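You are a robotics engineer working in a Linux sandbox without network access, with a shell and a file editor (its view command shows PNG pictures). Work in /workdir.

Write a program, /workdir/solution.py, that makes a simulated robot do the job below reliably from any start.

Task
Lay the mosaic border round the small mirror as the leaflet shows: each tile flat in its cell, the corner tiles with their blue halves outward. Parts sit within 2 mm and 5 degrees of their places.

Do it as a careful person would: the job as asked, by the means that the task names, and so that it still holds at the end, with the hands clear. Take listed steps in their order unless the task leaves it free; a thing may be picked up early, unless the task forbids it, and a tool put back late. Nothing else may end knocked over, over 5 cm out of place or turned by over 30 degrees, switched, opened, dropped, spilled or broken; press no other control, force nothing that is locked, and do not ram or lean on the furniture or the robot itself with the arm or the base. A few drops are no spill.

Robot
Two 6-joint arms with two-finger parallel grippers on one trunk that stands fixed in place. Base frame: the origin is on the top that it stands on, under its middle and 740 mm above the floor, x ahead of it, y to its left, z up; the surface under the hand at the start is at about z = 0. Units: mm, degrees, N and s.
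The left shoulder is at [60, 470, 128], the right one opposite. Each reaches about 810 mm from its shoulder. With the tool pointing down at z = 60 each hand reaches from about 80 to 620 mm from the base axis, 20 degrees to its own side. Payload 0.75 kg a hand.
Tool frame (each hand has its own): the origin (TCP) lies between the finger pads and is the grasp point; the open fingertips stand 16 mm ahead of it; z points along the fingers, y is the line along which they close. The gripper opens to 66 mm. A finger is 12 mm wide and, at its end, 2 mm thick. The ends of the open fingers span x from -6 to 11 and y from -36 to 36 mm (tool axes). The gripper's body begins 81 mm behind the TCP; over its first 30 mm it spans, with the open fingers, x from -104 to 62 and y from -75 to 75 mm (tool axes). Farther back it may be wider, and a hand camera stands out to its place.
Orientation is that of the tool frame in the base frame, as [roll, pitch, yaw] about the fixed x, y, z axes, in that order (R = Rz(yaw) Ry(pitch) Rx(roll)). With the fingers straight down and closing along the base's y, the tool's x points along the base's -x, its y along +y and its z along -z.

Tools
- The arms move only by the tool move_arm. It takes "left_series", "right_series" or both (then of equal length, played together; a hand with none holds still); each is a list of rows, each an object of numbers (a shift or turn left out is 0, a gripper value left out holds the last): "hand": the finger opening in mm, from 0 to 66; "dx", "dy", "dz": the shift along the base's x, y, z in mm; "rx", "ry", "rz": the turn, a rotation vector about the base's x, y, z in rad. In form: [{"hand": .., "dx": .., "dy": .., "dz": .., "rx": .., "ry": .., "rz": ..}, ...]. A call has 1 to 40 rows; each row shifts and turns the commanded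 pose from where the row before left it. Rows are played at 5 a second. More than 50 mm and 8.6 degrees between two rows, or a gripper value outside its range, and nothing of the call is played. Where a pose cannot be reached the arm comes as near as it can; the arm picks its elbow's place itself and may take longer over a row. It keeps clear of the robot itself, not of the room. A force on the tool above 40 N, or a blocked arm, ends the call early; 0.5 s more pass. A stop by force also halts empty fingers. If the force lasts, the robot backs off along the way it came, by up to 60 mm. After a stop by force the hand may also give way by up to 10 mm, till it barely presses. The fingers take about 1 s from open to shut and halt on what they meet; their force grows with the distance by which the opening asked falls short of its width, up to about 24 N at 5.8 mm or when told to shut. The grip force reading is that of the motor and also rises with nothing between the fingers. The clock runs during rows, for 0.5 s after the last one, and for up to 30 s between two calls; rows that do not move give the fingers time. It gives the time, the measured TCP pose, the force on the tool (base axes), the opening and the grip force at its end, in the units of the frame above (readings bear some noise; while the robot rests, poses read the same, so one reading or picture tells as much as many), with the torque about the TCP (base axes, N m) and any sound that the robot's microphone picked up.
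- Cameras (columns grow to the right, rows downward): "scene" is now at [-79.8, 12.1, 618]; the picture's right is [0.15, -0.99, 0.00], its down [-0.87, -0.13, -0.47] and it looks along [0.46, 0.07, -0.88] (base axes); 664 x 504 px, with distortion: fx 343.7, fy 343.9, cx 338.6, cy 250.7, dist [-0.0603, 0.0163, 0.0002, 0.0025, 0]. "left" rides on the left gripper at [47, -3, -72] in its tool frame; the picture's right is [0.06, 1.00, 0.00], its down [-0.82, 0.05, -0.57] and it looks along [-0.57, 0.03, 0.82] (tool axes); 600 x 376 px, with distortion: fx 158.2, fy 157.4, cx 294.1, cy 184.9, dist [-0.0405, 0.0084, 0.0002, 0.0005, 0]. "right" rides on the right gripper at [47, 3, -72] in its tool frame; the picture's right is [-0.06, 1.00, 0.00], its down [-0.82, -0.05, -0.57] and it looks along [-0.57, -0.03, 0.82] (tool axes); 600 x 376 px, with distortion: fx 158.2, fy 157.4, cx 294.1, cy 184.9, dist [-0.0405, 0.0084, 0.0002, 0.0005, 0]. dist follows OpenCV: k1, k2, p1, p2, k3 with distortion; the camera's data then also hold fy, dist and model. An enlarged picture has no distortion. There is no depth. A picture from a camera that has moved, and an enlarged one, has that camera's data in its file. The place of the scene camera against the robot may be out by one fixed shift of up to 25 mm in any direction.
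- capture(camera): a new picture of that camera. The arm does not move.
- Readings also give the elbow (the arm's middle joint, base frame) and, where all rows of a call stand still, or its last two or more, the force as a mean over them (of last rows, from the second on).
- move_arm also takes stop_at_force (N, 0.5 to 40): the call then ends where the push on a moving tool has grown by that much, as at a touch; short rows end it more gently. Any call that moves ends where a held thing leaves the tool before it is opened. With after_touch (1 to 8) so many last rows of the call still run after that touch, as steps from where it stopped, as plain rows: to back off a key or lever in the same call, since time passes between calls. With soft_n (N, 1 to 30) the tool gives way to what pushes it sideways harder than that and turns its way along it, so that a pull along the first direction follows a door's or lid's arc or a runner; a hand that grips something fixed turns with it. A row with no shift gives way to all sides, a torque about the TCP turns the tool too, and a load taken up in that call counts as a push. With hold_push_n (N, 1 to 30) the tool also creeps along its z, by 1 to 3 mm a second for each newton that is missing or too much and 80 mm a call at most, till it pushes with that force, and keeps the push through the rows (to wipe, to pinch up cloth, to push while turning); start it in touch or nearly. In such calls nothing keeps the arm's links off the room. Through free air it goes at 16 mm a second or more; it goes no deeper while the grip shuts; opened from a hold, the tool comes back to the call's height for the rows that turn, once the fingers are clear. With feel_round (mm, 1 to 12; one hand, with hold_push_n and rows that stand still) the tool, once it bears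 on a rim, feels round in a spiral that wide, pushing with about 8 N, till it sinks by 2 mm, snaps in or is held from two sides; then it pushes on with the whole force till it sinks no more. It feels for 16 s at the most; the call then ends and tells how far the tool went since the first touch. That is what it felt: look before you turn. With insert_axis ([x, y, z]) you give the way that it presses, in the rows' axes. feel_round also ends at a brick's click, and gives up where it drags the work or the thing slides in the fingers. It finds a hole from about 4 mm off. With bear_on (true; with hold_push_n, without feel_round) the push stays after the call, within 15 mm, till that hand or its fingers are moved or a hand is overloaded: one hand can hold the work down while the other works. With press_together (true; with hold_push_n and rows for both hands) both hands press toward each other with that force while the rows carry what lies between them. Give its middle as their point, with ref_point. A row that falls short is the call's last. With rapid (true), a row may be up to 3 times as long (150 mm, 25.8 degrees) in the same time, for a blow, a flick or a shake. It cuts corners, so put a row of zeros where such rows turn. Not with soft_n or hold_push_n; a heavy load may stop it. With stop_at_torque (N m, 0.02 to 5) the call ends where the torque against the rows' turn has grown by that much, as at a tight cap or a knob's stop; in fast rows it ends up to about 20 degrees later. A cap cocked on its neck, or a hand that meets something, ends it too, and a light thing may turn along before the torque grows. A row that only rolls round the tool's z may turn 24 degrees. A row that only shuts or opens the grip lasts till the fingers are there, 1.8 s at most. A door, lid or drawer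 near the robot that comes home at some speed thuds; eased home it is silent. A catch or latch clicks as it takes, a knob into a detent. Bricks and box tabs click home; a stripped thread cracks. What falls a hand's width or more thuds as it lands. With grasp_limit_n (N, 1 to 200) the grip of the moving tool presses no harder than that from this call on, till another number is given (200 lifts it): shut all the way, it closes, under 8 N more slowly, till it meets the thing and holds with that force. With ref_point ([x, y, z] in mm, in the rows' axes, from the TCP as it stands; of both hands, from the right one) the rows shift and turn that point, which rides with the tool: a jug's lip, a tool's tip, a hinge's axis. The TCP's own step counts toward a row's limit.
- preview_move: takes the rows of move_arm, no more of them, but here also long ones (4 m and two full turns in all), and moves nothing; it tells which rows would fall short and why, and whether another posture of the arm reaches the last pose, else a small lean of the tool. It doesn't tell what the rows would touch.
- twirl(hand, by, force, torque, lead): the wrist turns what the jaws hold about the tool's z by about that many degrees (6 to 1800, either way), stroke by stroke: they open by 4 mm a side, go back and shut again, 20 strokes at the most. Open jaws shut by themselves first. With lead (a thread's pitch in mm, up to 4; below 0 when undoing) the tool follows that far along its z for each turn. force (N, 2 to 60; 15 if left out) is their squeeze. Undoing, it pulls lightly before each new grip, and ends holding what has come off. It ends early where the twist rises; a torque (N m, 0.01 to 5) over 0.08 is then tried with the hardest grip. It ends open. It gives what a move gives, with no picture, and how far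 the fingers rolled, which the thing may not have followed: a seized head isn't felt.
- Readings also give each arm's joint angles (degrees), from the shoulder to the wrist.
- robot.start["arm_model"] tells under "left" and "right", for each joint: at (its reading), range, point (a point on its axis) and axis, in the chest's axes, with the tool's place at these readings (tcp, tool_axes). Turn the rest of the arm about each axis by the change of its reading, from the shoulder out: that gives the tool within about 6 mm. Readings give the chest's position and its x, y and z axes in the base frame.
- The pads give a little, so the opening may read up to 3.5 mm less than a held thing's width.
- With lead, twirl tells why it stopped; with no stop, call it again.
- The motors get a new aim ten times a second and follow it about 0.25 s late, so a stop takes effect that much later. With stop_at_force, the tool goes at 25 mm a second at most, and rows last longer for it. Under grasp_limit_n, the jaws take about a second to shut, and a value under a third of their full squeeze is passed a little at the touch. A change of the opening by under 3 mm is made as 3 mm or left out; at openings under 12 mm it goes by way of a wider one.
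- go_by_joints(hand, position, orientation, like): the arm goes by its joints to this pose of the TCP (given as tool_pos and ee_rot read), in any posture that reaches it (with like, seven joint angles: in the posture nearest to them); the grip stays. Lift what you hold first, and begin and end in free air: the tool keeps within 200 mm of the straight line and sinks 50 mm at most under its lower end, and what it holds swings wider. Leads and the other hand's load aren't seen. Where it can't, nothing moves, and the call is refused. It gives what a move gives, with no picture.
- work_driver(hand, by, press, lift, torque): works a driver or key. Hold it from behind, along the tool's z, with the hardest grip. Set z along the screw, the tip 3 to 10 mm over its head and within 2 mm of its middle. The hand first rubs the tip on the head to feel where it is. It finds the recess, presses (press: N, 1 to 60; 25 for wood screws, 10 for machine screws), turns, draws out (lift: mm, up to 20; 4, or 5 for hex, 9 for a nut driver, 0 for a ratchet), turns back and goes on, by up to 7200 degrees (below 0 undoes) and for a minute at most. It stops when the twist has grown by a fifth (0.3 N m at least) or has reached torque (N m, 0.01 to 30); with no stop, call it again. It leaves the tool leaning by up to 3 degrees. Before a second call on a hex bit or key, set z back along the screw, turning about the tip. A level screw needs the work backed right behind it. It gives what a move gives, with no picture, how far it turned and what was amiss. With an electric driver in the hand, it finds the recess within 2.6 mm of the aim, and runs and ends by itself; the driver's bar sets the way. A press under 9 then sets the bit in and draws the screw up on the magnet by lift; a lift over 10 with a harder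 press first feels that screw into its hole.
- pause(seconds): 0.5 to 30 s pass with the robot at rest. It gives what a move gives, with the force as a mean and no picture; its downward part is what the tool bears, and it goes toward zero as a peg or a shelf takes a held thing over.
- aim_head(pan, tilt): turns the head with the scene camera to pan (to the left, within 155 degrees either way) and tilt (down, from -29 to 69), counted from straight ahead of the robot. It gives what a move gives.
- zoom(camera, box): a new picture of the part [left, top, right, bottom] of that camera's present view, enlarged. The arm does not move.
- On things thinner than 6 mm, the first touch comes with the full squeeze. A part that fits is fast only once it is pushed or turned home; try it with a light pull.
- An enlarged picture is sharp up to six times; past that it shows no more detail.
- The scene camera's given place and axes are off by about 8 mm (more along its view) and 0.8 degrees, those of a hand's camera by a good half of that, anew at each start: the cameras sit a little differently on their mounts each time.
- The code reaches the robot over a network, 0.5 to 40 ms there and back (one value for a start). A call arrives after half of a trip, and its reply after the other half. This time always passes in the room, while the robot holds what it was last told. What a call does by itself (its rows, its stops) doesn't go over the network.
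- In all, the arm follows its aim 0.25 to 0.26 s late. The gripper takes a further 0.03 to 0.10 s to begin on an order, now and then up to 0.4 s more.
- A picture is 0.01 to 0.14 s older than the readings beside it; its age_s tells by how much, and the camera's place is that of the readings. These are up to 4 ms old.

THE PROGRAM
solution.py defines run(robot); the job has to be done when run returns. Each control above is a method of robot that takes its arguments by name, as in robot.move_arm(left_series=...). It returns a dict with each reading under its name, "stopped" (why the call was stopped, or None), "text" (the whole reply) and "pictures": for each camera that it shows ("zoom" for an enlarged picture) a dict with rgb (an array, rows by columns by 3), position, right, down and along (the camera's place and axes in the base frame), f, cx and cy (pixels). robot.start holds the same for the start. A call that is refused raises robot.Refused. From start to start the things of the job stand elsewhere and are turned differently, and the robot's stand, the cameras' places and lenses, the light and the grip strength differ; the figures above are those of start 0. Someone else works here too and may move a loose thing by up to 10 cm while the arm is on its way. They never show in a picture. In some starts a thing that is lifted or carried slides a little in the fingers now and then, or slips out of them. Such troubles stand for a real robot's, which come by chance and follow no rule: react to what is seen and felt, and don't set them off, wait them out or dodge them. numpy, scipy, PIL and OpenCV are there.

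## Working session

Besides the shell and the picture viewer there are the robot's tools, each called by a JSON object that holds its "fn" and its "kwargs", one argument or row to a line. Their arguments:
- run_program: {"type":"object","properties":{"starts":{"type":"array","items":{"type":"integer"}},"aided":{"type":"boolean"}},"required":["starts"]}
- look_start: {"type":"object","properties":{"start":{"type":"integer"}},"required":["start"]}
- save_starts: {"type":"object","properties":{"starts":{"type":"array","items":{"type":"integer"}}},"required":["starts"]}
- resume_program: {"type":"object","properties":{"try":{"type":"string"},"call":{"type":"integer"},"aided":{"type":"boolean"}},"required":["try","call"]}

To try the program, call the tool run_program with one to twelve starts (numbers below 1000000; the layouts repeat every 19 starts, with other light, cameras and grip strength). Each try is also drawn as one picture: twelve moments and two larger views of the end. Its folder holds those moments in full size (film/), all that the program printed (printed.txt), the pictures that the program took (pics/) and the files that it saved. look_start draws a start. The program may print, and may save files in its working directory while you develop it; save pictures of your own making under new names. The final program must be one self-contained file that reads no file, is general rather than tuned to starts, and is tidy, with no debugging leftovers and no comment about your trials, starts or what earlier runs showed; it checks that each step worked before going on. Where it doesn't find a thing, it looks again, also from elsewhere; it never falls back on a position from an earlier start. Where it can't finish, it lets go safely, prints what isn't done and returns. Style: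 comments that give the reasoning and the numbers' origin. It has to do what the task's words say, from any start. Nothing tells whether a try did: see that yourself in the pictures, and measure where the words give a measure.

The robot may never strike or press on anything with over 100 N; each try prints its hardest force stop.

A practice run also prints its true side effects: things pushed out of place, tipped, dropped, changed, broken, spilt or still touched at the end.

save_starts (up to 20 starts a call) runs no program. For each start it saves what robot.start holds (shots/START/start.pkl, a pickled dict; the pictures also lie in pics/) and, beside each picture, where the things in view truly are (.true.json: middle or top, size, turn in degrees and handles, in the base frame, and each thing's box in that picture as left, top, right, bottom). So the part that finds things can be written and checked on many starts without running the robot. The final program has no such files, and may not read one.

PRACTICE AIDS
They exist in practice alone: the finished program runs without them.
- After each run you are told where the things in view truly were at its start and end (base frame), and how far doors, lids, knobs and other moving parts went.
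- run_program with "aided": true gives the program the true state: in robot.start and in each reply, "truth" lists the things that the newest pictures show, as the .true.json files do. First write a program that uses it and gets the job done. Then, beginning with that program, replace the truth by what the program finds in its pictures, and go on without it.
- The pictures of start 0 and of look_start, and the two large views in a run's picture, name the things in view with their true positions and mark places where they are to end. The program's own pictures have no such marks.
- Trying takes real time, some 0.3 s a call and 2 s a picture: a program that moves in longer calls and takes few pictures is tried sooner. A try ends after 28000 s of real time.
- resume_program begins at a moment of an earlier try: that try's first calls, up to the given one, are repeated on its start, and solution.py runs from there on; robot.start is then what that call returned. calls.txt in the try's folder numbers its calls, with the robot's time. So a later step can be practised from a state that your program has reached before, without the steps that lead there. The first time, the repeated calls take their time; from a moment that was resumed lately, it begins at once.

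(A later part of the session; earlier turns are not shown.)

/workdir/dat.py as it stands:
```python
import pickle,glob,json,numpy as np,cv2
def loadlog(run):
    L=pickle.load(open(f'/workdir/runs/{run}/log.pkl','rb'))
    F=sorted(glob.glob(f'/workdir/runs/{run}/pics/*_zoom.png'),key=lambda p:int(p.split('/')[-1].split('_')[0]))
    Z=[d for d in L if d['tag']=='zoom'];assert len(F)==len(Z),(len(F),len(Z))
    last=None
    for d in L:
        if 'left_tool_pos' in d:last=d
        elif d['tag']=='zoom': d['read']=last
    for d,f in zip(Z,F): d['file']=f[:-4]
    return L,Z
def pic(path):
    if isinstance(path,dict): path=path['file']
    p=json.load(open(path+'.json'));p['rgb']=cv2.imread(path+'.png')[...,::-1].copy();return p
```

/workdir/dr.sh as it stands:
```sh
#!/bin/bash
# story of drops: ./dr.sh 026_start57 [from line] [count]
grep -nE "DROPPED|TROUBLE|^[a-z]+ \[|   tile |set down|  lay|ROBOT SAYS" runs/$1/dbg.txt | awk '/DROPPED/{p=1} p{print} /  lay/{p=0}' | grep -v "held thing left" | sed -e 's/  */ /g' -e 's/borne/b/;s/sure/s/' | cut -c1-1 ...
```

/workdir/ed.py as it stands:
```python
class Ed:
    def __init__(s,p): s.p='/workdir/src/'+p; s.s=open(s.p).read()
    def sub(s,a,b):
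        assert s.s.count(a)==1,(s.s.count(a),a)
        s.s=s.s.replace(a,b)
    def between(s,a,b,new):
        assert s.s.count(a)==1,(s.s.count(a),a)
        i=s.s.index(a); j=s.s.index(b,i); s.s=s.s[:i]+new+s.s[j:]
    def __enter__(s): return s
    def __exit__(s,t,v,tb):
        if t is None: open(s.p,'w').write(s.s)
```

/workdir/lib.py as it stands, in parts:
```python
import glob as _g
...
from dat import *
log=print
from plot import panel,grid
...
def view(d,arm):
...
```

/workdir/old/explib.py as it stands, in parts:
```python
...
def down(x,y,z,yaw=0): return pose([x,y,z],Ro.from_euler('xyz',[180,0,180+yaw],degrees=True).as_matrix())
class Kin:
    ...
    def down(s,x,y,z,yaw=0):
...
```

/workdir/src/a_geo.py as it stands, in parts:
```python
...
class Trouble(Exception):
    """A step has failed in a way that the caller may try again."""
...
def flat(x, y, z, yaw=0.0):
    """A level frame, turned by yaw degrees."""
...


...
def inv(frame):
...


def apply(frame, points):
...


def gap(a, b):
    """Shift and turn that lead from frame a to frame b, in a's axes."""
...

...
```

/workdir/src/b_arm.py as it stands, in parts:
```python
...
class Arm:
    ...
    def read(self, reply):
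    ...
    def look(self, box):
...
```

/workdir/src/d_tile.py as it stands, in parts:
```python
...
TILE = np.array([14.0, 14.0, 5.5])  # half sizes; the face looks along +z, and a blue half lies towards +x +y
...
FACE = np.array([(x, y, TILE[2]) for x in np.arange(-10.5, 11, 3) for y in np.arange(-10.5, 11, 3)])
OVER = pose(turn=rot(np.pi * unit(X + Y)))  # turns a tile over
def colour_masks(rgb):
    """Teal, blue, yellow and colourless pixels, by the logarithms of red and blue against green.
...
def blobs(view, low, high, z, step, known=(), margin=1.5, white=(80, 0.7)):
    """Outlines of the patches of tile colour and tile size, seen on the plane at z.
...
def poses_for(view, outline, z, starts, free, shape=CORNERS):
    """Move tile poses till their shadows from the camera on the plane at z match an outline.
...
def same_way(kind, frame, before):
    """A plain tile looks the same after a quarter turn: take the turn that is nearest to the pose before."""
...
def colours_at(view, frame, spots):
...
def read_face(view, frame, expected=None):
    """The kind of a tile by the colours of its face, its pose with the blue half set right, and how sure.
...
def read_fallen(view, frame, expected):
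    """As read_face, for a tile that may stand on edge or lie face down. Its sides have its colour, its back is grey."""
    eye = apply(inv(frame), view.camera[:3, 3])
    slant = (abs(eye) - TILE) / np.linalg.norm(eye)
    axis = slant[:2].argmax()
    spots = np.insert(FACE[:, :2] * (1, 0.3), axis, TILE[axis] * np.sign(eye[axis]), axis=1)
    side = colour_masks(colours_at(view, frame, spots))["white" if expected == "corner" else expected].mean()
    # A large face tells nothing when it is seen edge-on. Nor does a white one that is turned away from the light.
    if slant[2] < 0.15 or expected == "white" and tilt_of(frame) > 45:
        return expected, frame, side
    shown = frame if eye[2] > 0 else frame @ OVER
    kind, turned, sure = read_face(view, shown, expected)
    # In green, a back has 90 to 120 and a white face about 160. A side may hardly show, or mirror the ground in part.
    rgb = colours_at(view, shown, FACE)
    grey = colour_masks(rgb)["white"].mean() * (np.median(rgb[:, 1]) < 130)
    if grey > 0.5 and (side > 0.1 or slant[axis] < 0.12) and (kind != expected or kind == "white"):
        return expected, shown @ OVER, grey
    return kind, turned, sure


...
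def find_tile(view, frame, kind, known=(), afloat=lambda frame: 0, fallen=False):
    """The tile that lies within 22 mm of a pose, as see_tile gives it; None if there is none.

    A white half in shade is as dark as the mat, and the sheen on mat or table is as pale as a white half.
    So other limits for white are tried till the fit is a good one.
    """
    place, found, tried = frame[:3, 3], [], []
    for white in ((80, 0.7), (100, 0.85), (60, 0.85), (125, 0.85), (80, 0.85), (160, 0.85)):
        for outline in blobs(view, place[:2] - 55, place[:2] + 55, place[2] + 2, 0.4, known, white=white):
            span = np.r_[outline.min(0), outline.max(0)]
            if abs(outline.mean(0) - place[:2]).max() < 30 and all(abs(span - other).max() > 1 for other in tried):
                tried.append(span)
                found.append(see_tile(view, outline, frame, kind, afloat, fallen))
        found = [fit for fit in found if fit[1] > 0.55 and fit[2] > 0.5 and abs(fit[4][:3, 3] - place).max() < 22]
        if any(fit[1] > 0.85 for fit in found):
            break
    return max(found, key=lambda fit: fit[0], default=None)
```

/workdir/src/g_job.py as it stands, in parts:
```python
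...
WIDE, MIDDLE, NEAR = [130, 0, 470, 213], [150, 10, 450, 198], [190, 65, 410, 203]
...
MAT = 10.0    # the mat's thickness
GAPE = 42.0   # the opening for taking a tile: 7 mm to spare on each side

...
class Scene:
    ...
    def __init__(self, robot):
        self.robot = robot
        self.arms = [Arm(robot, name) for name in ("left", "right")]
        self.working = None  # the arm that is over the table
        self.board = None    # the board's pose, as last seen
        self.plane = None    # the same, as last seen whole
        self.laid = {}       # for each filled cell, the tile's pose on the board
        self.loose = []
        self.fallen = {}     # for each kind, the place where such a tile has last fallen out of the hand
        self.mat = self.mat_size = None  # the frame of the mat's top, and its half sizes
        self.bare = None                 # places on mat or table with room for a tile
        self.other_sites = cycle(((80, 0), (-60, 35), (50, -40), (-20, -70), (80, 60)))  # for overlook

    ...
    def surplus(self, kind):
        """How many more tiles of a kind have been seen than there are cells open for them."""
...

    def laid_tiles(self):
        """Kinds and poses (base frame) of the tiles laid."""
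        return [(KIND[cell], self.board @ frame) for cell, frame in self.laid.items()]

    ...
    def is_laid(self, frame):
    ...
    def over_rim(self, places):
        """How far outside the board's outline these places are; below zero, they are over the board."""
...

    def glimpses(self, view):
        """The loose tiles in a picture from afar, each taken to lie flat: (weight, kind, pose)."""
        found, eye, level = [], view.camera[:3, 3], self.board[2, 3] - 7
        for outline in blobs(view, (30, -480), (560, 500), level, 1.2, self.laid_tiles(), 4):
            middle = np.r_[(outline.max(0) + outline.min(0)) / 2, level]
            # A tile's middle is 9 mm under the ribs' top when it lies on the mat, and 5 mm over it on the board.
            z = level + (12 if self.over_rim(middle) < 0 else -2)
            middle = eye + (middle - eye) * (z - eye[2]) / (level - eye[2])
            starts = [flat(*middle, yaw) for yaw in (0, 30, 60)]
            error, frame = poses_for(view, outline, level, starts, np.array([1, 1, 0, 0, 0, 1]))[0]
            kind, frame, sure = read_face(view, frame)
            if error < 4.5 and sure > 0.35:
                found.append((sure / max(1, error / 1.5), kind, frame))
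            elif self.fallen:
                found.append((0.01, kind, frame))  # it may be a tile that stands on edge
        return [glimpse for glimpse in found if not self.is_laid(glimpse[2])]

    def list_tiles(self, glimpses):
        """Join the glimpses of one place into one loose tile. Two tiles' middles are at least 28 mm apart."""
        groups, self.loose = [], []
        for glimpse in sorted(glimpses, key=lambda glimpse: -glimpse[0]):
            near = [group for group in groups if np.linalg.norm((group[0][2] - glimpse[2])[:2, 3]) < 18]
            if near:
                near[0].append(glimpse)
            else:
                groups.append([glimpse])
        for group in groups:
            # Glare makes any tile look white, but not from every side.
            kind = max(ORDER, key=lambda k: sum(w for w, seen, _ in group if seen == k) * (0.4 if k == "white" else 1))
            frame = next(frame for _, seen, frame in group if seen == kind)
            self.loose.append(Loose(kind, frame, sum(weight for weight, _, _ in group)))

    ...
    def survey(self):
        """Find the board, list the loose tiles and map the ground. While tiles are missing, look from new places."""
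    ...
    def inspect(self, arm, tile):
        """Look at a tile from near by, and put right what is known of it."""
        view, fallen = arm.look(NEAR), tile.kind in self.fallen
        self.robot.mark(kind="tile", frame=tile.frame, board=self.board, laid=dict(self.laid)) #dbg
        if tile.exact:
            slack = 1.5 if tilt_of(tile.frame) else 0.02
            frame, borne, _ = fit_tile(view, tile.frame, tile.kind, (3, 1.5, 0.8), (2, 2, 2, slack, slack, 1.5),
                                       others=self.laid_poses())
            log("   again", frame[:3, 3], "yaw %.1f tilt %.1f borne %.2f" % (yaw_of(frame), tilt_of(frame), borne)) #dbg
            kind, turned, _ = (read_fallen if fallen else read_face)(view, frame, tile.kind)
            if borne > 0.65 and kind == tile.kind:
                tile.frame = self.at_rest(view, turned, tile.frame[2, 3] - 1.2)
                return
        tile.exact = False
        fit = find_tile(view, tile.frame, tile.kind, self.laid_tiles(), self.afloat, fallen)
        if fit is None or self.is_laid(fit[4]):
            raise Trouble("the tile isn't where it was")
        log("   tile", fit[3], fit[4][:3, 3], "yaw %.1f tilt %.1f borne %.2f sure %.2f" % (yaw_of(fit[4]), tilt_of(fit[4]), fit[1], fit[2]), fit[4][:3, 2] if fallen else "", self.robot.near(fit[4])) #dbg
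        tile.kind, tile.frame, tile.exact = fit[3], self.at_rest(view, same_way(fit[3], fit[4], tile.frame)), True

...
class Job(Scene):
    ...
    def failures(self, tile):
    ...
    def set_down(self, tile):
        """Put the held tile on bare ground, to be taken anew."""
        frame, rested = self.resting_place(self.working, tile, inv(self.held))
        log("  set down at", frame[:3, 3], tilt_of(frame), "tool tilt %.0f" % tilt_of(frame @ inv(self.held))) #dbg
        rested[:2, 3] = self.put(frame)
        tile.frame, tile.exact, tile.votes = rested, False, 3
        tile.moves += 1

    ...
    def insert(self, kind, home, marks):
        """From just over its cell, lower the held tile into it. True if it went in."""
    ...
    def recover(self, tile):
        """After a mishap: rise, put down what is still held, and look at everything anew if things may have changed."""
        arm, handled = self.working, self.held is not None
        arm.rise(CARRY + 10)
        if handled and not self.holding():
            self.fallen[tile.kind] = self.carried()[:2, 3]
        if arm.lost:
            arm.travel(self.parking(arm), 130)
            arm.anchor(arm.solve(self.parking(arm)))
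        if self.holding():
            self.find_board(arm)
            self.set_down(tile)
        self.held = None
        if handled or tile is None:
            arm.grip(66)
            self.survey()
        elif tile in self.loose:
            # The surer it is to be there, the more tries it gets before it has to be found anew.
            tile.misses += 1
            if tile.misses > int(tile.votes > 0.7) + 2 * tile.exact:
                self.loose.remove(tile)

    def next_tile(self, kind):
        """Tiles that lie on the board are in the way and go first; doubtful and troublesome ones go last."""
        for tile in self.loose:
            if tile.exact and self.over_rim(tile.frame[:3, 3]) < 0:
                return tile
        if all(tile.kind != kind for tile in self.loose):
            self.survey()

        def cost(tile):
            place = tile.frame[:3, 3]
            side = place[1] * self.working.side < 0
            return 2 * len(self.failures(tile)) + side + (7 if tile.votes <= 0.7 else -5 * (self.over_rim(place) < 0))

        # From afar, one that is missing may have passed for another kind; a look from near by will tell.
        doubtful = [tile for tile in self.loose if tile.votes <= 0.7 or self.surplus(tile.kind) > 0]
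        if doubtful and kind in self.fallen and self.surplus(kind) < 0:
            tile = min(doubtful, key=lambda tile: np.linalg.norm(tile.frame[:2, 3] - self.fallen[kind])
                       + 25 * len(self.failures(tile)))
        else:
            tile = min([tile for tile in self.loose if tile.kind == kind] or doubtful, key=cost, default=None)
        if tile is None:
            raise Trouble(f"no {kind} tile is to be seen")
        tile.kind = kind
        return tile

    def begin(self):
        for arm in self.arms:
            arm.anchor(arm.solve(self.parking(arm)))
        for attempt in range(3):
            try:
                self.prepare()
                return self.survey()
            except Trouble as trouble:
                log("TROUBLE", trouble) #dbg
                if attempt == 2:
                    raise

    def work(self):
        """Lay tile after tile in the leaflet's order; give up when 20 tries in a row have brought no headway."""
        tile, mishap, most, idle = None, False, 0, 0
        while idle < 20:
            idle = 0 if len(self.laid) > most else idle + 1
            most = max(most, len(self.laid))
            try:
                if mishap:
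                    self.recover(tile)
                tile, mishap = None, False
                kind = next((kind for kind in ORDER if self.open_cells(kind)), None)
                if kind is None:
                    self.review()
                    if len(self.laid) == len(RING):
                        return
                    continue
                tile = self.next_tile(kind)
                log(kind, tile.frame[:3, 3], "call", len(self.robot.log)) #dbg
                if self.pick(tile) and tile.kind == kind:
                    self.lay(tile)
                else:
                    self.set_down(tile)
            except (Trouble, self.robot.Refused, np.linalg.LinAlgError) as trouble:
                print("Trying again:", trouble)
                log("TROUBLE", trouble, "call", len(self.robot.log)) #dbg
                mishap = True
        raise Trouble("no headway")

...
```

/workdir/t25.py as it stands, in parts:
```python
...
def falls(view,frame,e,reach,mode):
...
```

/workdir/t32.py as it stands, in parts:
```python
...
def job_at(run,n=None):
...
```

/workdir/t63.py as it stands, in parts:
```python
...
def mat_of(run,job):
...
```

```bash
cd /workdir && cat > t68.py <<'E'
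from t63 import *
import lib
lib.THR=.09
for run in ('026_start1902','026_start57','026_start61','026_start65','025_start57'):
    rb,job=job_at(run);mat_of(run,job)
    for d in rb.Z:
        if d['kind']!='tile':continue
        T=[t for t in rb.L[d['n']].get('truth') or [] if 'tile' in t['name'] and t['tilt']>150 and np.linalg.norm(np.array(t['centre'][:2])-d['frame'][:2,3])<15]
        if not T: continue
        kind=T[0]['name'].split()[0];v=view(d,job.arms[d['hand']=='right']);job.board=d['board'];job.laid=d['laid']
        f=find_tile(v,d['frame'],kind,job.laid_tiles(),job.afloat,True)
        if not f: print(run,d['n'],None);continue
        fr=f[4] if f[4][2,2]>0 else f[4]@OVER
        eye=apply(inv(fr),v.camera[:3,3]);slant=(abs(eye)-TILE)/np.linalg.norm(eye);axis=slant[:2].argmax()
        sp=np.insert(FACE[:,:2]*(1,.3),axis,14*np.sign(eye[axis]),axis=1);c=colours_at(v,fr,sp)
        print(run[4:],d['n'],kind,f[3],'prior %.0f'%d['frame'][2,2],np.median(colours_at(v,fr,FACE),0).round(),'side %.2f'%colour_masks(c)[kind].mean(),np.median(c,0).round(),'slant %.2f'%slant[axis])
E
python3 t68.py
```

```text
start1902 371 teal teal prior 1 [104. 103.  98.] side 0.97 [17. 43. 38.] slant 0.23
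start1902 374 teal white prior -1 [140. 138. 130.] side 0.97 [37. 60. 55.] slant 0.08
start1902 382 teal teal prior 1 [103. 102.  97.] side 0.86 [17. 42. 37.] slant 0.24
start1902 385 teal teal prior -1 [104. 101.  93.] side 1.00 [32. 54. 50.] slant 0.07
start1902 387 teal teal prior -1 [99. 95. 88.] side 0.98 [55. 79. 74.] slant -0.04
start1902 443 teal white prior 1 [147. 146. 138.] side 1.00 [36. 89. 85.] slant 0.24
start1902 447 teal white prior 1 [134. 134. 128.] side 1.00 [23. 52. 48.] slant 0.25
start1902 451 teal white prior 1 [134. 133. 126.] side 1.00 [22. 56. 50.] slant 0.24
start1902 455 teal teal prior 1 [109. 109. 104.] side 1.00 [29. 71. 66.] slant 0.24
start1902 458 teal teal prior -1 [89. 87. 81.] side 0.84 [25. 46. 43.] slant 0.06
start1902 460 teal teal prior -1 [93. 90. 84.] side 0.94 [58. 84. 78.] slant -0.03
start57 302 teal teal prior 1 [103. 102.  95.] side 1.00 [28. 58. 54.] slant 0.23
start57 306 teal teal prior -1 [128. 125. 118.] side 1.00 [29. 63. 58.] slant 0.08
start57 308 teal teal prior -1 [104. 102.  95.] side 1.00 [37. 58. 54.] slant -0.00
start61 416 teal teal prior 1 [108. 107. 104.] side 0.97 [17. 42. 39.] slant 0.24
start61 419 teal white prior -1 [135. 132. 125.] side 1.00 [33. 59. 55.] slant 0.07
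start61 427 teal teal prior 1 [99. 98. 95.] side 0.61 [15. 39. 36.] slant 0.22
start61 430 teal teal prior -1 [124. 121. 115.] side 0.98 [34. 56. 52.] slant 0.07
start61 432 teal teal prior -1 [126. 123. 117.] side 0.03 [107. 118. 111.] slant -0.04
start61 578 yellow yellow prior 1 [99. 99. 96.] side 0.98 [59. 44. 17.] slant 0.29
start61 581 yellow yellow prior -1 [75. 73. 69.] side 0.44 [39. 31. 17.] slant 0.06
start61 583 yellow yellow prior -1 [90. 87. 82.] side 0.61 [91. 76. 47.] slant -0.03
start61 941 blue blue prior 1 [124. 123. 118.] side 1.00 [20. 29. 51.] slant 0.21
start61 945 blue blue prior -1 [98. 94. 86.] side 1.00 [30. 36. 58.] slant 0.07
start61 947 blue blue prior -1 [115. 110. 101.] side 0.56 [68. 73. 95.] slant 0.01
start65 553 teal teal prior 1 [105. 101.  93.] side 0.45 [75. 93. 73.] slant 0.24
026_start65 556 None
026_start65 561 None
start65 639 teal teal prior 1 [121. 116. 107.] side 0.19 [ 96. 107.  82.] slant 0.18
026_start65 642 None
start57 594 teal teal prior 1 [102. 100.  94.] side 1.00 [27. 63. 60.] slant 0.23
start57 640 teal teal prior 1 [113. 112. 105.] side 1.00 [20. 48. 43.] slant 0.22
start57 730 teal teal prior 1 [94. 93. 87.] side 1.00 [23. 49. 46.] slant 0.23
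start57 822 teal teal prior 1 [101.  99.  93.] side 0.48 [15. 38. 34.] slant 0.23
start57 1048 teal teal prior 1 [124. 122. 115.] side 0.70 [12. 39. 35.] slant 0.38
start57 1094 teal teal prior 1 [122. 120. 112.] side 1.00 [27. 67. 63.] slant 0.23
start57 1366 teal teal prior 1 [112. 110. 103.] side 1.00 [19. 63. 59.] slant 0.38
```

```bash
cd /workdir && cat > /tmp/e1.py <<'E'
from ed import Ed
with Ed('d_tile.py') as e:
    e.sub('> THR','> 0.09')
    e.between('''    # In green, a back has''','''    return kind, turned, sure''','''    # In green, a back has 75 to 145 and a white face about 160. Coloured sides settle it, or the pose as given.
    rgb, limit = colours_at(view, shown, FACE), 130 if colour == "white" and eye[2] > 0 else 170
    grey = colour_masks(rgb)["white"].mean() * (np.median(rgb[:, 1]) < limit)
    if grey > 0.5 and (side > 0.1 or eye[2] < 0) and (kind != expected or kind == "white"):
        return expected, shown @ OVER, grey
''')
    e.sub('''    axis = slant[:2].argmax()
''','''    axis, colour = slant[:2].argmax(), "white" if expected == "corner" else expected
''')
    e.sub('''["white" if expected == "corner" else expected].mean()''','''[colour].mean()''')
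    e.sub('''(80, 0.85), (160, 0.85)):''','''(80, 0.85), (160, 0.85)) + (None,) * fallen:''')
with Ed('g_job.py') as e:
    e.sub('''        self.fallen = {}     # for each kind, the place where such a tile has last fallen out of the hand
''','''        self.falls = {}      # for each kind, where such a tile fell out of the hand, or has been set down since
''')
    e.sub('''GAPE = 42.0 ''','''ROLL = 110.0  # how far a tile may tumble when it falls from carrying height
GAPE = 42.0 ''')
    e.sub('''    def laid_tiles(self):''','''    def from_fall(self, kind, frame):
        """How far a pose is from where a tile of that kind fell. Within ROLL, a tile may lie any way up."""
        return float(np.linalg.norm(frame[:2, 3] - self.falls.get(kind, np.inf)))

    def laid_tiles(self):''')
    e.between('''    def glimpses(''','''    def list_tiles''','''    def glimpses(self, view):
        """The loose tiles in a picture from afar, each taken to lie flat: (weight, kind, pose)."""
        found, eye, level = [], view.camera[:3, 3], self.board[2, 3] - 7
        outlines = [(outline, white) for white in ((80, 0.7), None)[:1 + bool(self.falls)]
                    for outline in blobs(view, (30, -480), (560, 500), level, 1.2, self.laid_tiles(), 4, white)]
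        for outline, white in outlines:
            middle = np.r_[(outline.max(0) + outline.min(0)) / 2, level]
            # A tile's middle is 9 mm under the ribs' top when it lies on the mat, and 5 mm over it on the board.
            z = level + (12 if self.over_rim(middle) < 0 else -2)
            middle = eye + (middle - eye) * (z - eye[2]) / (level - eye[2])
            starts = [flat(*middle, yaw) for yaw in (0, 30, 60)]
            error, frame = poses_for(view, outline, level, starts, np.array([1, 1, 0, 0, 0, 1]))[0]
            kind, frame, sure = read_face(view, frame)
            if white and error < 4.5 and sure > 0.35:
                found.append((sure / max(1, error / 1.5), kind, frame))
            # Near a fall, and short of the leaflet's pictures, any patch may be a tile on edge or face down.
            elif middle[0] < 490 and any(self.from_fall(fallen, frame) < ROLL for fallen in self.falls):
                found.append((0.03, kind, frame))
        return [glimpse for glimpse in found if not self.is_laid(glimpse[2])]

''')
    e.sub('''arm.look(NEAR), tile.kind in self.fallen''','''arm.look(NEAR), self.from_fall(tile.kind, tile.frame) < ROLL''')
    e.sub('''self.fallen[tile.kind] = self.carried''','''self.falls[tile.kind] = self.carried''')
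    e.sub('''        tile.frame, tile.exact, tile.votes = rested, False, 3
''','''        if self.from_fall(tile.kind, tile.frame) < ROLL:
            self.falls[tile.kind] = rested[:2, 3]
        tile.frame, tile.exact, tile.votes = rested, False, 3
''')
    e.between('''    def next_tile(''','''    def begin(''','''    def next_tile(self, kind):
        """Tiles that lie on the board or have fallen go first; doubtful and troublesome ones go last."""
        def cost(tile):
            place = tile.frame[:3, 3]
            doubt = 9 - 3 * tile.votes if tile.votes <= 0.7 else -5 * (self.over_rim(place) < 0)
            return (doubt + 2 * len(self.failures(tile)) + (place[1] * self.working.side < 0)
                    + min(self.from_fall(kind, tile.frame), ROLL) / 20)

        for tile in self.loose:
            if tile.exact and self.over_rim(tile.frame[:3, 3]) < 0:
                return tile
        for fresh in (False, True):
            # From afar, one that is missing may have passed for another kind; a look from near by will tell.
            doubtful = [tile for tile in self.loose if tile.votes <= 0.7 or self.surplus(tile.kind) > 0]
            tiles = [tile for tile in doubtful if self.surplus(kind) < 0 and self.from_fall(kind, tile.frame) < ROLL]
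            tiles = tiles or [tile for tile in self.loose if tile.kind == kind] or doubtful * fresh
            if tiles:
                tile = min(tiles, key=cost)
                tile.kind = kind
                return tile
            if not fresh:
                self.survey()
        raise Trouble(f"no {kind} tile is to be seen")

''')
    e.sub('''when 20 tries in a row''','''when 40 tries in a row''')
    e.sub('''idle < 20''','''idle < 40''')
E
PYTHONPATH=.:$PYTHONPATH python3 /tmp/e1.py; python3 t68.py | awk '{print $2,$3,$4}' | tr '\n' ';'; echo; cat > t64.py <<'E'
from t63 import *
import lib
for run,lo,hi,p,f,kind in (('025_start1902',191,9999,(240,119),(233,92),'corner'),('025_start57',284,9999,(370,125),(368,72),'teal'),('025_start61',599,9999,(202,76),(191,32),'teal'),('025_start65',287,720,(343,-97),(339,-62),'teal'),('025_start65',988,9999,(195,138),(205,58),'blue'),('026_start57',672,9999,(333,40),(368,74),'yellow'),('026_start65',493,9999,(109,43),(174,45),'teal'),('026_start61',356,9999,(263,138),(273,87),'teal')):
    rb,job=job_at(run,lo);mat_of(run,job);job.falls={kind:np.array(f)}
    D=[d for d in rb.Z if lo<d['n']<hi and d['kind'] in('survey','find')]
    G=[]
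    for d in D[:19]:
        job.board=d['board'];job.laid=d['laid'];G+=job.glimpses(view(d,job.arms[d['hand']=='right']))
    job.list_tiles(G);job.survey=lambda:1/0;out=[]
    try:
        while len(out)<30:
            K={id(t):t.kind for t in job.loose};t=job.next_tile(kind);d=np.linalg.norm(t.frame[:2,3]-p)
            if job.from_fall(kind,t.frame)>ROLL:break
            out.append('%s%s %.2f%s'%('**' if d<18 else '',K[id(t)][0],t.votes,'B' if job.over_rim(t.frame[:3,3])<0 else ''))
            job.loose.remove(t)
    except ZeroDivisionError: pass
    print(run[4:],kind,out)
E
python3 t64.py
```

```text
371 teal teal;374 teal teal;382 teal teal;385 teal teal;387 teal teal;443 teal teal;447 teal teal;451 teal teal;455 teal teal;458 teal teal;460 teal teal;302 teal teal;306 teal teal;308 teal teal;416 teal teal;419 teal teal;427 teal teal;430 teal teal;432 teal teal;578 yellow yellow;581 yellow yellow;583 yellow yellow;941 blue blue;945 blue blue;947 blue blue;553 teal teal;556 teal teal;561 teal teal;639 teal teal;642 teal teal;594 teal teal;640 teal teal;730 teal teal;822 teal teal;1048 teal teal;1094 teal teal;1366 teal teal;
start1902 corner ['**w 0.24', 'w 0.03', 'w 0.12B', 'w 0.15B', 'w 0.03', 'w 0.21B', 'y 0.27B', 'w 0.06B', 'y 0.15B', 'w 0.06', 'y 0.33B', 'w 0.03', 'w 0.03']
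start57 teal ['**w 6.66', 'w 0.06B', 'w 0.06B', 'w 0.06B', 'w 0.03', 'w 0.03B', 'w 0.03', 'w 0.18B', 'w 0.03']
start61 teal ['w 0.76B', '**w 1.40', 'w 0.09', 'w 0.06', 'w 0.03', 'w 0.21B', 'w 0.12B', 'w 0.03', 'w 0.03']
start65 teal ['**t 2.50']
start65 blue ['w 0.70B', 'w 0.09B', 'w 0.12B', 'w 0.06', '**c 0.36', 'w 0.03', 'w 0.03B', 'w 0.03B', 'w 0.03B']
start57 yellow ['w 1.21B', 'w 0.03B', 'w 0.03B', 'w 0.63B', 'w 0.03', 'y 0.09B', 'w 0.06B', 'w 0.06B']
start65 teal ['**w 0.85', 'w 0.15B', 'w 0.30B', 'w 0.60B', 'w 0.03B', 'w 0.03B', 'w 0.09B', 'w 0.03B', 'w 0.12B', 'w 0.03', 'w 0.03B', 'w 0.09B']
start61 teal ['**w 7.24', 'w 0.52B', 'w 0.15B', 'w 0.03B', 'w 0.21B', 'w 0.03', 'w 0.09B', 'w 0.03B', 'w 0.03', 'w 0.21B']
```

```bash
cd /workdir && cat > t69.py <<'E'
from t63 import *
import glob,lib
from multiprocessing import Pool
old={};exec(''.join(open(f).read() for f in sorted(glob.glob('/workdir/old/src_025/[a-w]_*.py'))),old)
def one(run):
    rb,job=job_at(run);mat_of(run,job);out=[]
    for d in [d for d in rb.Z if d['kind']=='tile']:
        v=view(d,job.arms[d['hand']=='right']);job.board=d['board'];job.laid=d['laid']
        k=read_face(v,d['frame'])[0]
        a=find_tile(v,d['frame'],k,job.laid_tiles(),job.afloat);b=old['find_tile'](v,d['frame'],k,job.laid_tiles(),job.afloat)
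        c=find_tile(v,d['frame'],k,job.laid_tiles(),job.afloat,True)
        def df(a,b):
            if a is None or b is None: return 0 if a is b else 99
            if a[3]!=b[3]: return 98
            return np.linalg.norm(gap(same_way(a[3],a[4],b[4]),b[4])*[1,1,1,14,14,14])
        out.append((run,d['n'],k,df(a,b),df(c,b),c and c[4][2,2]))
    return out
if __name__=='__main__':
    R=sum(Pool(4).map(one,['021_start20','021_start26','021_start32','021_start37','022_start38','022_start41','022_start48','022_start51']),[])
    print(len(R),'normal >0.5:',[r[:4] for r in R if r[3]>.5]);print('fallen mode >1.5:',[r for r in R if r[4]>1.5])
E
nproc; time python3 t69.py
```

```text
2
425 normal >0.5: []
fallen mode >1.5: [('021_start20', 871, 'white', np.float64(0.0), np.float64(43.98229714611949), np.float64(-0.8669850646659056)), ('021_start26', 663, 'white', np.float64(0.0), np.float64(43.98229703350428), np.float64(-0.8591902515758866)), ('021_start32', 1198, 'white', 0, 99, np.float64(0.3598115572052679)), ('021_start32', 1201, 'corner', 0, 99, np.float64(0.003302062777028093)), ('021_start32', 1248, 'white', np.float64(0.0), np.float64(43.98229715025706), np.float64(-0.9036523599825375)), ('021_start32', 1274, 'white', np.float64(0.0), np.float64(43.98229714577565), np.float64(-0.9202374724843664)), ('021_start32', 1276, 'white', np.float64(5.992270171968205e-08), np.float64(43.982297117900046), np.float64(-0.8969384532487048)), ('022_start41', 762, 'white', np.float64(1.0724716923643111e-07), np.float64(43.982297138095674), np.float64(-0.9997170221267405)), ('022_start51', 756, 'white', np.float64(1.6541829988168579e-07), np.float64(43.982297057060066), np.float64(-0.9064065014902541)), ('022_start51', 758, 'white', np.float64(0.0), np.float64(43.796872920768486),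 np.float64(-0.890132569824503))]
real	1m30.847s
user	2m41.591s
sys	0m3.471s
```

```bash
cd /workdir && sed -i 's/expected == "white" and tilt_of(frame) > 45/expected == "white" and tilt_of(frame) > 12/' src/d_tile.py && cat src/[a-y]_*.py > solution.py; python3 -m py_compile solution.py
```

```text
(no output)
```

{"fn": "run_program", "kwargs": {
  "starts": [65,43,50,49],
  "aided": true
}}

```text
start 65: the program ran to its end; ended at 1429 s after 1114 calls; force stops 0; side effects: none; picture: runs/027_start65/film.png
truly, at the start (base frame, mm): small mirror board middle [261.0, -5.0, 17.0], turned -179.0 degrees; two-colour corner tile middle [223.0, 287.0, 16.0], turned -90.0 degrees; two-colour corner tile middle [405.0, -213.0, 16.0], turned -91.0 degrees; two-colour corner tile middle [418.0, -49.0, 16.0], turned 123.0 degrees; two-colour corner tile middle [434.0, 319.0, 16.0], turned 113.0 degrees; teal mosaic tile middle [432.0, 228.0, 16.0], turned -15.0 degrees; yellow mosaic tile middle [285.0, 283.0, 16.0], turned 113.0 degrees; blue mosaic tile middle [324.0, -215.0, 16.0], turned 66.0 degrees; teal mosaic tile middle [276.0, -203.0, 16.0], turned -97.0 degrees; yellow mosaic tile middle [228.0, 126.0, 16.0], turned -85.0 degrees; blue mosaic tile middle [227.0, 229.0, 16.0], turned 114.0 degrees; white mosaic tile middle [429.0, 156.0, 16.0], turned -177.0 degrees; teal mosaic tile middle [206.0, -180.0, 11.0], turned -180.0 degrees; yellow mosaic tile middle [280.0, -139.0, 16.0], turned 75.0 degrees; blue mosaic tile middle [362.0, 211.0, 16.0], turned -169.0 degrees; teal mosaic tile middle [358.0, 135.0, 16.0], turned 61.0 degrees
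truly, at the end (base frame, mm): small mirror board middle [261.0, -5.0, 17.0], turned -179.0 degrees; two-colour corner tile middle [185.0, -69.0, 28.0], turned 2.0 degrees; two-colour corner tile middle [182.0, 55.0, 28.0], turned -89.0 degrees; two-colour corner tile middle [339.0, -65.0, 28.0], turned 91.0 degrees; two-colour corner tile middle [337.0, 59.0, 28.0], turned -179.0 degrees; teal mosaic tile middle [217.0, -68.0, 28.0], turned -89.0 degrees; yellow mosaic tile middle [304.0, 0.0, 30.0], turned 2.0 degrees; blue mosaic tile middle [324.0, -215.0, 16.0], turned 66.0 degrees; teal mosaic tile middle [213.0, 55.0, 28.0], turned 91.0 degrees; yellow mosaic tile middle [184.0, -37.0, 28.0], turned 1.0 degrees; blue mosaic tile middle [227.0, 229.0, 16.0], turned 114.0 degrees; white mosaic tile middle [429.0, 156.0, 16.0], turned -177.0 degrees; teal mosaic tile middle [308.0, -66.0, 28.0], turned 91.0 degrees; yellow mosaic tile middle [248.0, -67.0, 28.0], turned 91.0 degrees; blue mosaic tile middle [362.0, 211.0, 16.0], turned -169.0 degrees; teal mosaic tile middle [305.0, 59.0, 28.0], turned -179.0 degrees
ying again: the tile isn't where it was
Trying again: the held thing left the tool
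Trying again: the held thing left the tool
Trying again: the held thing left the tool
Trying again: the held thing left the tool
Trying again: the tile isn't where it was
Trying again: the tile isn't where it was
Trying again: the tile isn't where it was
Trying again: the tile is of another kind
Trying again: the tile isn't where it was
Trying again: the tile isn't where it was
Trying again: the tile isn't where it was
Trying again: the tile isn't where it was
Trying again: the tile isn't where it was
Trying again: the tile isn't where it was
Trying again: the tile isn't where it was
Trying again: the tile isn't where it was
Trying again: the tile is of another kind
Trying again: the tile isn't where it was
Trying again: the tile isn't where it was
Trying again: the tile isn't where it was
Trying again: the tile isn't where it was
Trying again: the tile isn't where it was
Trying again: the tile isn't where it was
Trying again: the tile isn't where it was
Trying again: the tile isn't where it was
Trying again: the tile isn't where it was
Trying again: the tile isn't where it was
Trying again: the tile isn't where it was
Trying again: the tile isn't where it was
Trying again: the tile isn't where it was
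Trying again: the tile isn't where it was
Trying again: the tile isn't where it was
Trying again: the tile isn't where it was
Trying again: the tile isn't where it was
Trying again: the tile isn't where it was
Trying again: the tile isn't where it was
Trying again: the tile isn't where it was
Trying again: the tile isn't where it was
Trying again: the tile isn't where it was
Trying again: the tile isn't where it was
Trying again: the tile isn't where it was
Trying again: the tile isn't where it was
Trying again: the tile isn't where it was
Trying again: the tile isn't where it was
Trying again: the tile isn't where it was
Trying again: the tile isn't where it was
Trying again: the tile isn't where it was
Trying again: the tile isn't where it was
Trying again: the tile isn't where it was
Trying again: the tile isn't where it was
Trying again: the tile isn't where it was
Trying again: the tile isn't where it was
Trying again: the tile isn't where it was
Trying again: the tile isn't where it was
Trying again: the tile isn't where it was
Trying again: the tile isn't where it was
Trying again: the tile isn't where it was
Stopped: no headway
Tiles not laid: 1 yellow, 4 blue, 2 white

start 43: the program ran to its end; ended at 1443 s after 1125 calls; force stops 0; side effects: none; picture: runs/027_start43/film.png
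truly, at the start (base frame, mm): small mirror board middle [335.0, 8.0, 17.0], turned -90.0 degrees; two-colour corner tile middle [387.0, 322.0, 16.0], turned -93.0 degrees; two-colour corner tile middle [405.0, -213.0, 16.0], turned -91.0 degrees; two-colour corner tile middle [335.0, -213.0, 16.0], turned -81.0 degrees; two-colour corner tile middle [298.0, 290.0, 16.0], turned -104.0 degrees; teal mosaic tile middle [417.0, 213.0, 16.0], turned -139.0 degrees; yellow mosaic tile middle [219.0, 343.0, 12.0], turned -58.0 degrees; blue mosaic tile middle [408.0, -165.0, 16.0], turned -176.0 degrees; teal mosaic tile middle [466.0, -267.0, 12.0], turned -138.0 degrees; yellow mosaic tile middle [216.0, -7.0, 16.0], turned 14.0 degrees; blue mosaic tile middle [265.0, 229.0, 16.0], turned -87.0 degrees; white mosaic tile middle [405.0, 163.0, 16.0], turned 7.0 degrees; teal mosaic tile middle [393.0, -282.0, 16.0], turned 91.0 degrees; blue mosaic tile middle [335.0, 229.0, 16.0], turned -86.0 degrees; teal mosaic tile middle [219.0, 173.0, 16.0], turned -125.0 degrees; yellow mosaic tile middle [218.0, -112.0, 16.0], turned -22.0 degrees
truly, at the end (base frame, mm): small mirror board middle [335.0, 8.0, 17.0], turned -90.0 degrees; two-colour corner tile middle [273.0, 85.0, 28.0], turned -90.0 degrees; two-colour corner tile middle [273.0, -70.0, 28.0], turned 0.0 degrees; two-colour corner tile middle [397.0, -69.0, 28.0], turned 90.0 degrees; two-colour corner tile middle [396.0, 86.0, 28.0], turned 180.0 degrees; teal mosaic tile middle [273.0, -39.0, 28.0], turned -90.0 degrees; yellow mosaic tile middle [219.0, 343.0, 12.0], turned -59.0 degrees; blue mosaic tile middle [394.0, -148.0, 16.0], turned 141.0 degrees; teal mosaic tile middle [397.0, -38.0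, 28.0], turned -90.0 degrees; yellow mosaic tile middle [216.0, -7.0, 16.0], turned 14.0 degrees; blue mosaic tile middle [265.0, 229.0, 16.0], turned -87.0 degrees; white mosaic tile middle [405.0, 163.0, 16.0], turned 7.0 degrees; teal mosaic tile middle [463.0, -210.0, 12.0], turned 9.0 degrees; blue mosaic tile middle [335.0, 229.0, 16.0], turned -86.0 degrees; teal mosaic tile middle [397.0, 54.0, 28.0], turned 0.0 degrees; yellow mosaic tile middle [218.0, -112.0, 16.0], turned -22.0 degrees
thing left the tool
Trying again: the held thing left the tool
Trying again: the tile isn't where it was
Trying again: the tile isn't where it was
Trying again: the held thing left the tool
Trying again: the tile looks different from every side
Trying again: the held thing left the tool
Trying again: the tile isn't where it was
Trying again: the tile isn't where it was
Trying again: the tile isn't where it was
Trying again: the tile isn't where it was
Trying again: the tile isn't where it was
Trying again: the tile isn't where it was
Trying again: the tile is of another kind
Trying again: the tile is of another kind
Trying again: the tile is of another kind
Trying again: the tile is of another kind
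Trying again: the tile is of another kind
Trying again: the tile isn't where it was
Trying again: the tile is of another kind
Trying again: the tile isn't where it was
Trying again: the tile isn't where it was
Trying again: the tile isn't where it was
Trying again: the tile isn't where it was
Trying again: the tile is of another kind
Trying again: the tile is of another kind
Trying again: the tile isn't where it was
Trying again: the tile isn't where it was
Trying again: the tile isn't where it was
Trying again: the tile isn't where it was
Trying again: the tile isn't where it was
Trying again: the tile is of another kind
Trying again: the tile is of another kind
Trying again: the tile is of another kind
Trying again: the tile is of another kind
Trying again: the tile isn't where it was
Trying again: the tile isn't where it was
Trying again: the tile is of another kind
Trying again: the tile is of another kind
Trying again: the tile is of another kind
Trying again: the tile is of another kind
Trying again: the tile isn't where it was
Trying again: the tile isn't where it was
Trying again: the tile isn't where it was
Trying again: the tile isn't where it was
Trying again: the tile is of another kind
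Trying again: the tile is of another kind
Trying again: the tile is of another kind
Trying again: the tile is of another kind
Trying again: the tile isn't where it was
Trying again: the tile isn't where it was
Trying again: the tile isn't where it was
Trying again: the tile is of another kind
Trying again: the tile is of another kind
Trying again: the tile is of another kind
Trying again: the tile is of another kind
Trying again: the tile isn't where it was
Trying again: the tile isn't where it was
Stopped: no headway
Tiles not laid: 1 teal, 4 yellow, 4 blue, 2 white

start 50: the program ran to its end; ended at 1768 s after 1439 calls; force stops 0; side effects: none; picture: runs/027_start50/film.png
truly, at the start (base frame, mm): small mirror board middle [275.0, 62.0, 17.0], turned -180.0 degrees; two-colour corner tile middle [385.0, 367.0, 16.0], turned 77.0 degrees; two-colour corner tile middle [365.0, -50.0, 16.0], turned 88.0 degrees; two-colour corner tile middle [285.0, -163.0, 16.0], turned -81.0 degrees; two-colour corner tile middle [211.0, 368.0, 16.0], turned -175.0 degrees; teal mosaic tile middle [355.0, 279.0, 16.0], turned 88.0 degrees; yellow mosaic tile middle [307.0, 341.0, 16.0], turned -103.0 degrees; blue mosaic tile middle [351.0, -138.0, 16.0], turned -147.0 degrees; teal mosaic tile middle [150.0, -179.0, 6.0], turned -90.0 degrees; yellow mosaic tile middle [174.0, 185.0, 16.0], turned 3.0 degrees; blue mosaic tile middle [236.0, 266.0, 16.0], turned 42.0 degrees; white mosaic tile middle [398.0, 226.0, 16.0], turned 3.0 degrees; teal mosaic tile middle [357.0, -238.0, 16.0], turned -85.0 degrees; yellow mosaic tile middle [108.0, -99.0, 6.0], turned -35.0 degrees; blue mosaic tile middle [285.0, 279.0, 16.0], turned -86.0 degrees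; teal mosaic tile middle [296.0, 181.0, 16.0], turned 45.0 degrees
truly, at the end (base frame, mm): small mirror board middle [275.0, 62.0, 17.0], turned -180.0 degrees; two-colour corner tile middle [353.0, -1.0, 28.0], turned 90.0 degrees; two-colour corner tile middle [197.0, -1.0, 28.0], turned 0.0 degrees; two-colour corner tile middle [197.0, 123.0, 28.0], turned -90.0 degrees; two-colour corner tile middle [353.0, 124.0, 28.0], turned -180.0 degrees; teal mosaic tile middle [229.0, 0.0, 28.0], turned 0.0 degrees; yellow mosaic tile middle [352.0, 93.0, 28.0], turned 0.0 degrees; blue mosaic tile middle [197.0, 61.0, 28.0], turned 180.0 degrees; teal mosaic tile middle [321.0, 124.0, 28.0], turned -180.0 degrees; yellow mosaic tile middle [198.0, 30.0, 28.0], turned 0.0 degrees; blue mosaic tile middle [290.0, 0.0, 28.0], turned 90.0 degrees; white mosaic tile middle [398.0, 226.0, 16.0], turned 3.0 degrees; teal mosaic tile middle [321.0, -1.0, 28.0], turned -180.0 degrees; yellow mosaic tile middle [290.0, 124.0, 28.0], turned -90.0 degrees; blue mosaic tile middle [259.0, 124.0, 28.0], turned 90.0 degrees; teal mosaic tile middle [228.0, 124.0, 28.0], turned 90.0 degrees
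Trying again: the held thing left the tool
Trying again: the held thing left the tool
Trying again: the held thing left the tool
Trying again: the held thing left the tool
Trying again: the held thing left the tool
Trying again: the held thing left the tool
Trying again: the tile isn't where it was
Trying again: the tile is of another kind
Trying again: the tile has moved
Trying again: the tile has moved
Trying again: the tile is of another kind
Trying again: the tile isn't where it was
Trying again: the tile isn't where it was
Trying again: the tile isn't where it was
Trying again: the tile isn't where it was
Trying again: the tile isn't where it was
Trying again: the tile isn't where it was
Trying again: the tile isn't where it was
Trying again: the tile is of another kind
Trying again: something is under the hand
Trying again: the tile isn't in the fingers
Trying again: the tile isn't where it was
Trying again: the tile isn't where it was
Trying again: the tile isn't where it was
Trying again: the tile isn't where it was
Trying again: the tile isn't where it was
Trying again: the tile isn't where it was
Trying again: the tile isn't where it was
Trying again: the tile is of another kind
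Trying again: the tile isn't where it was
Trying again: the tile isn't where it was
Trying again: the tile isn't where it was
Trying again: the tile isn't where it was
Trying again: the tile is of another kind
Trying again: the tile isn't where it was
Trying again: the tile isn't where it was
Trying again: the tile isn't where it was
Trying again: the tile isn't where it was
Trying again: the tile isn't where it was
Trying again: the tile isn't where it was
Trying again: the tile isn't where it was
Trying again: the tile isn't where it was
Trying again: the tile isn't where it was
Trying again: the tile isn't where it was
Stopped: no headway
Tiles not laid: 1 blue, 2 white

start 49: the program ran to its end; ended at 1162 s after 1042 calls; force stops 0; side effects: none; picture: runs/027_start49/film.png
truly, at the start (base frame, mm): small mirror board middle [335.0, 58.0, 17.0], turned -90.0 degrees; two-colour corner tile middle [390.0, 371.0, 16.0], turned 73.0 degrees; two-colour corner tile middle [450.0, -5.0, 16.0], turned -78.0 degrees; two-colour corner tile middle [361.0, -147.0, 16.0], turned -86.0 degrees; two-colour corner tile middle [315.0, 382.0, 16.0], turned -64.0 degrees; teal mosaic tile middle [418.0, 272.0, 16.0], turned -11.0 degrees; yellow mosaic tile middle [444.0, 342.0, 16.0], turned 32.0 degrees; blue mosaic tile middle [405.0, -97.0, 16.0], turned 172.0 degrees; teal mosaic tile middle [329.0, -202.0, 16.0], turned -98.0 degrees; yellow mosaic tile middle [227.0, 214.0, 16.0], turned -143.0 degrees; blue mosaic tile middle [198.0, 299.0, 6.0], turned 2.0 degrees; white mosaic tile middle [405.0, 213.0, 16.0], turned 7.0 degrees; teal mosaic tile middle [443.0, -181.0, 16.0], turned 11.0 degrees; yellow mosaic tile middle [221.0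, 72.0, 16.0], turned 171.0 degrees; blue mosaic tile middle [348.0, 229.0, 16.0], turned 139.0 degrees; blue mosaic tile middle [209.0, -193.0, 13.0], turned -121.0 degrees
truly, at the end (base frame, mm): small mirror board middle [335.0, 58.0, 17.0], turned -90.0 degrees; two-colour corner tile middle [397.0, -20.0, 28.0], turned 90.0 degrees; two-colour corner tile middle [273.0, 136.0, 28.0], turned -90.0 degrees; two-colour corner tile middle [273.0, -20.0, 28.0], turned 0.0 degrees; two-colour corner tile middle [397.0, 136.0, 28.0], turned -180.0 degrees; teal mosaic tile middle [273.0, 12.0, 28.0], turned -1.0 degrees; yellow mosaic tile middle [305.0, 135.0, 28.0], turned -90.0 degrees; blue mosaic tile middle [336.0, -20.0, 28.0], turned 90.0 degrees; teal mosaic tile middle [273.0, 104.0, 28.0], turned 0.0 degrees; yellow mosaic tile middle [273.0, 73.0, 28.0], turned 1.0 degrees; blue mosaic tile middle [273.0, 43.0, 28.0], turned -90.0 degrees; white mosaic tile middle [304.0, -19.0, 28.0], turned -90.0 degrees; teal mosaic tile middle [397.0, 12.0, 28.0], turned 180.0 degrees; yellow mosaic tile middle [366.0, -19.0, 28.0], turned 90.0 degrees; blue mosaic tile middle [397.0, 73.0, 28.0], turned -90.0 degrees; yellow mosaic tile middle [397.0, 43.0, 28.0], turned 0.0 degrees
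Trying again: the held thing left the tool
Trying again: the held thing left the tool
Trying again: the held thing left the tool
Trying again: the held thing left the tool
Trying again: the held thing left the tool
Trying again: the held thing left the tool
The border is laid.
```

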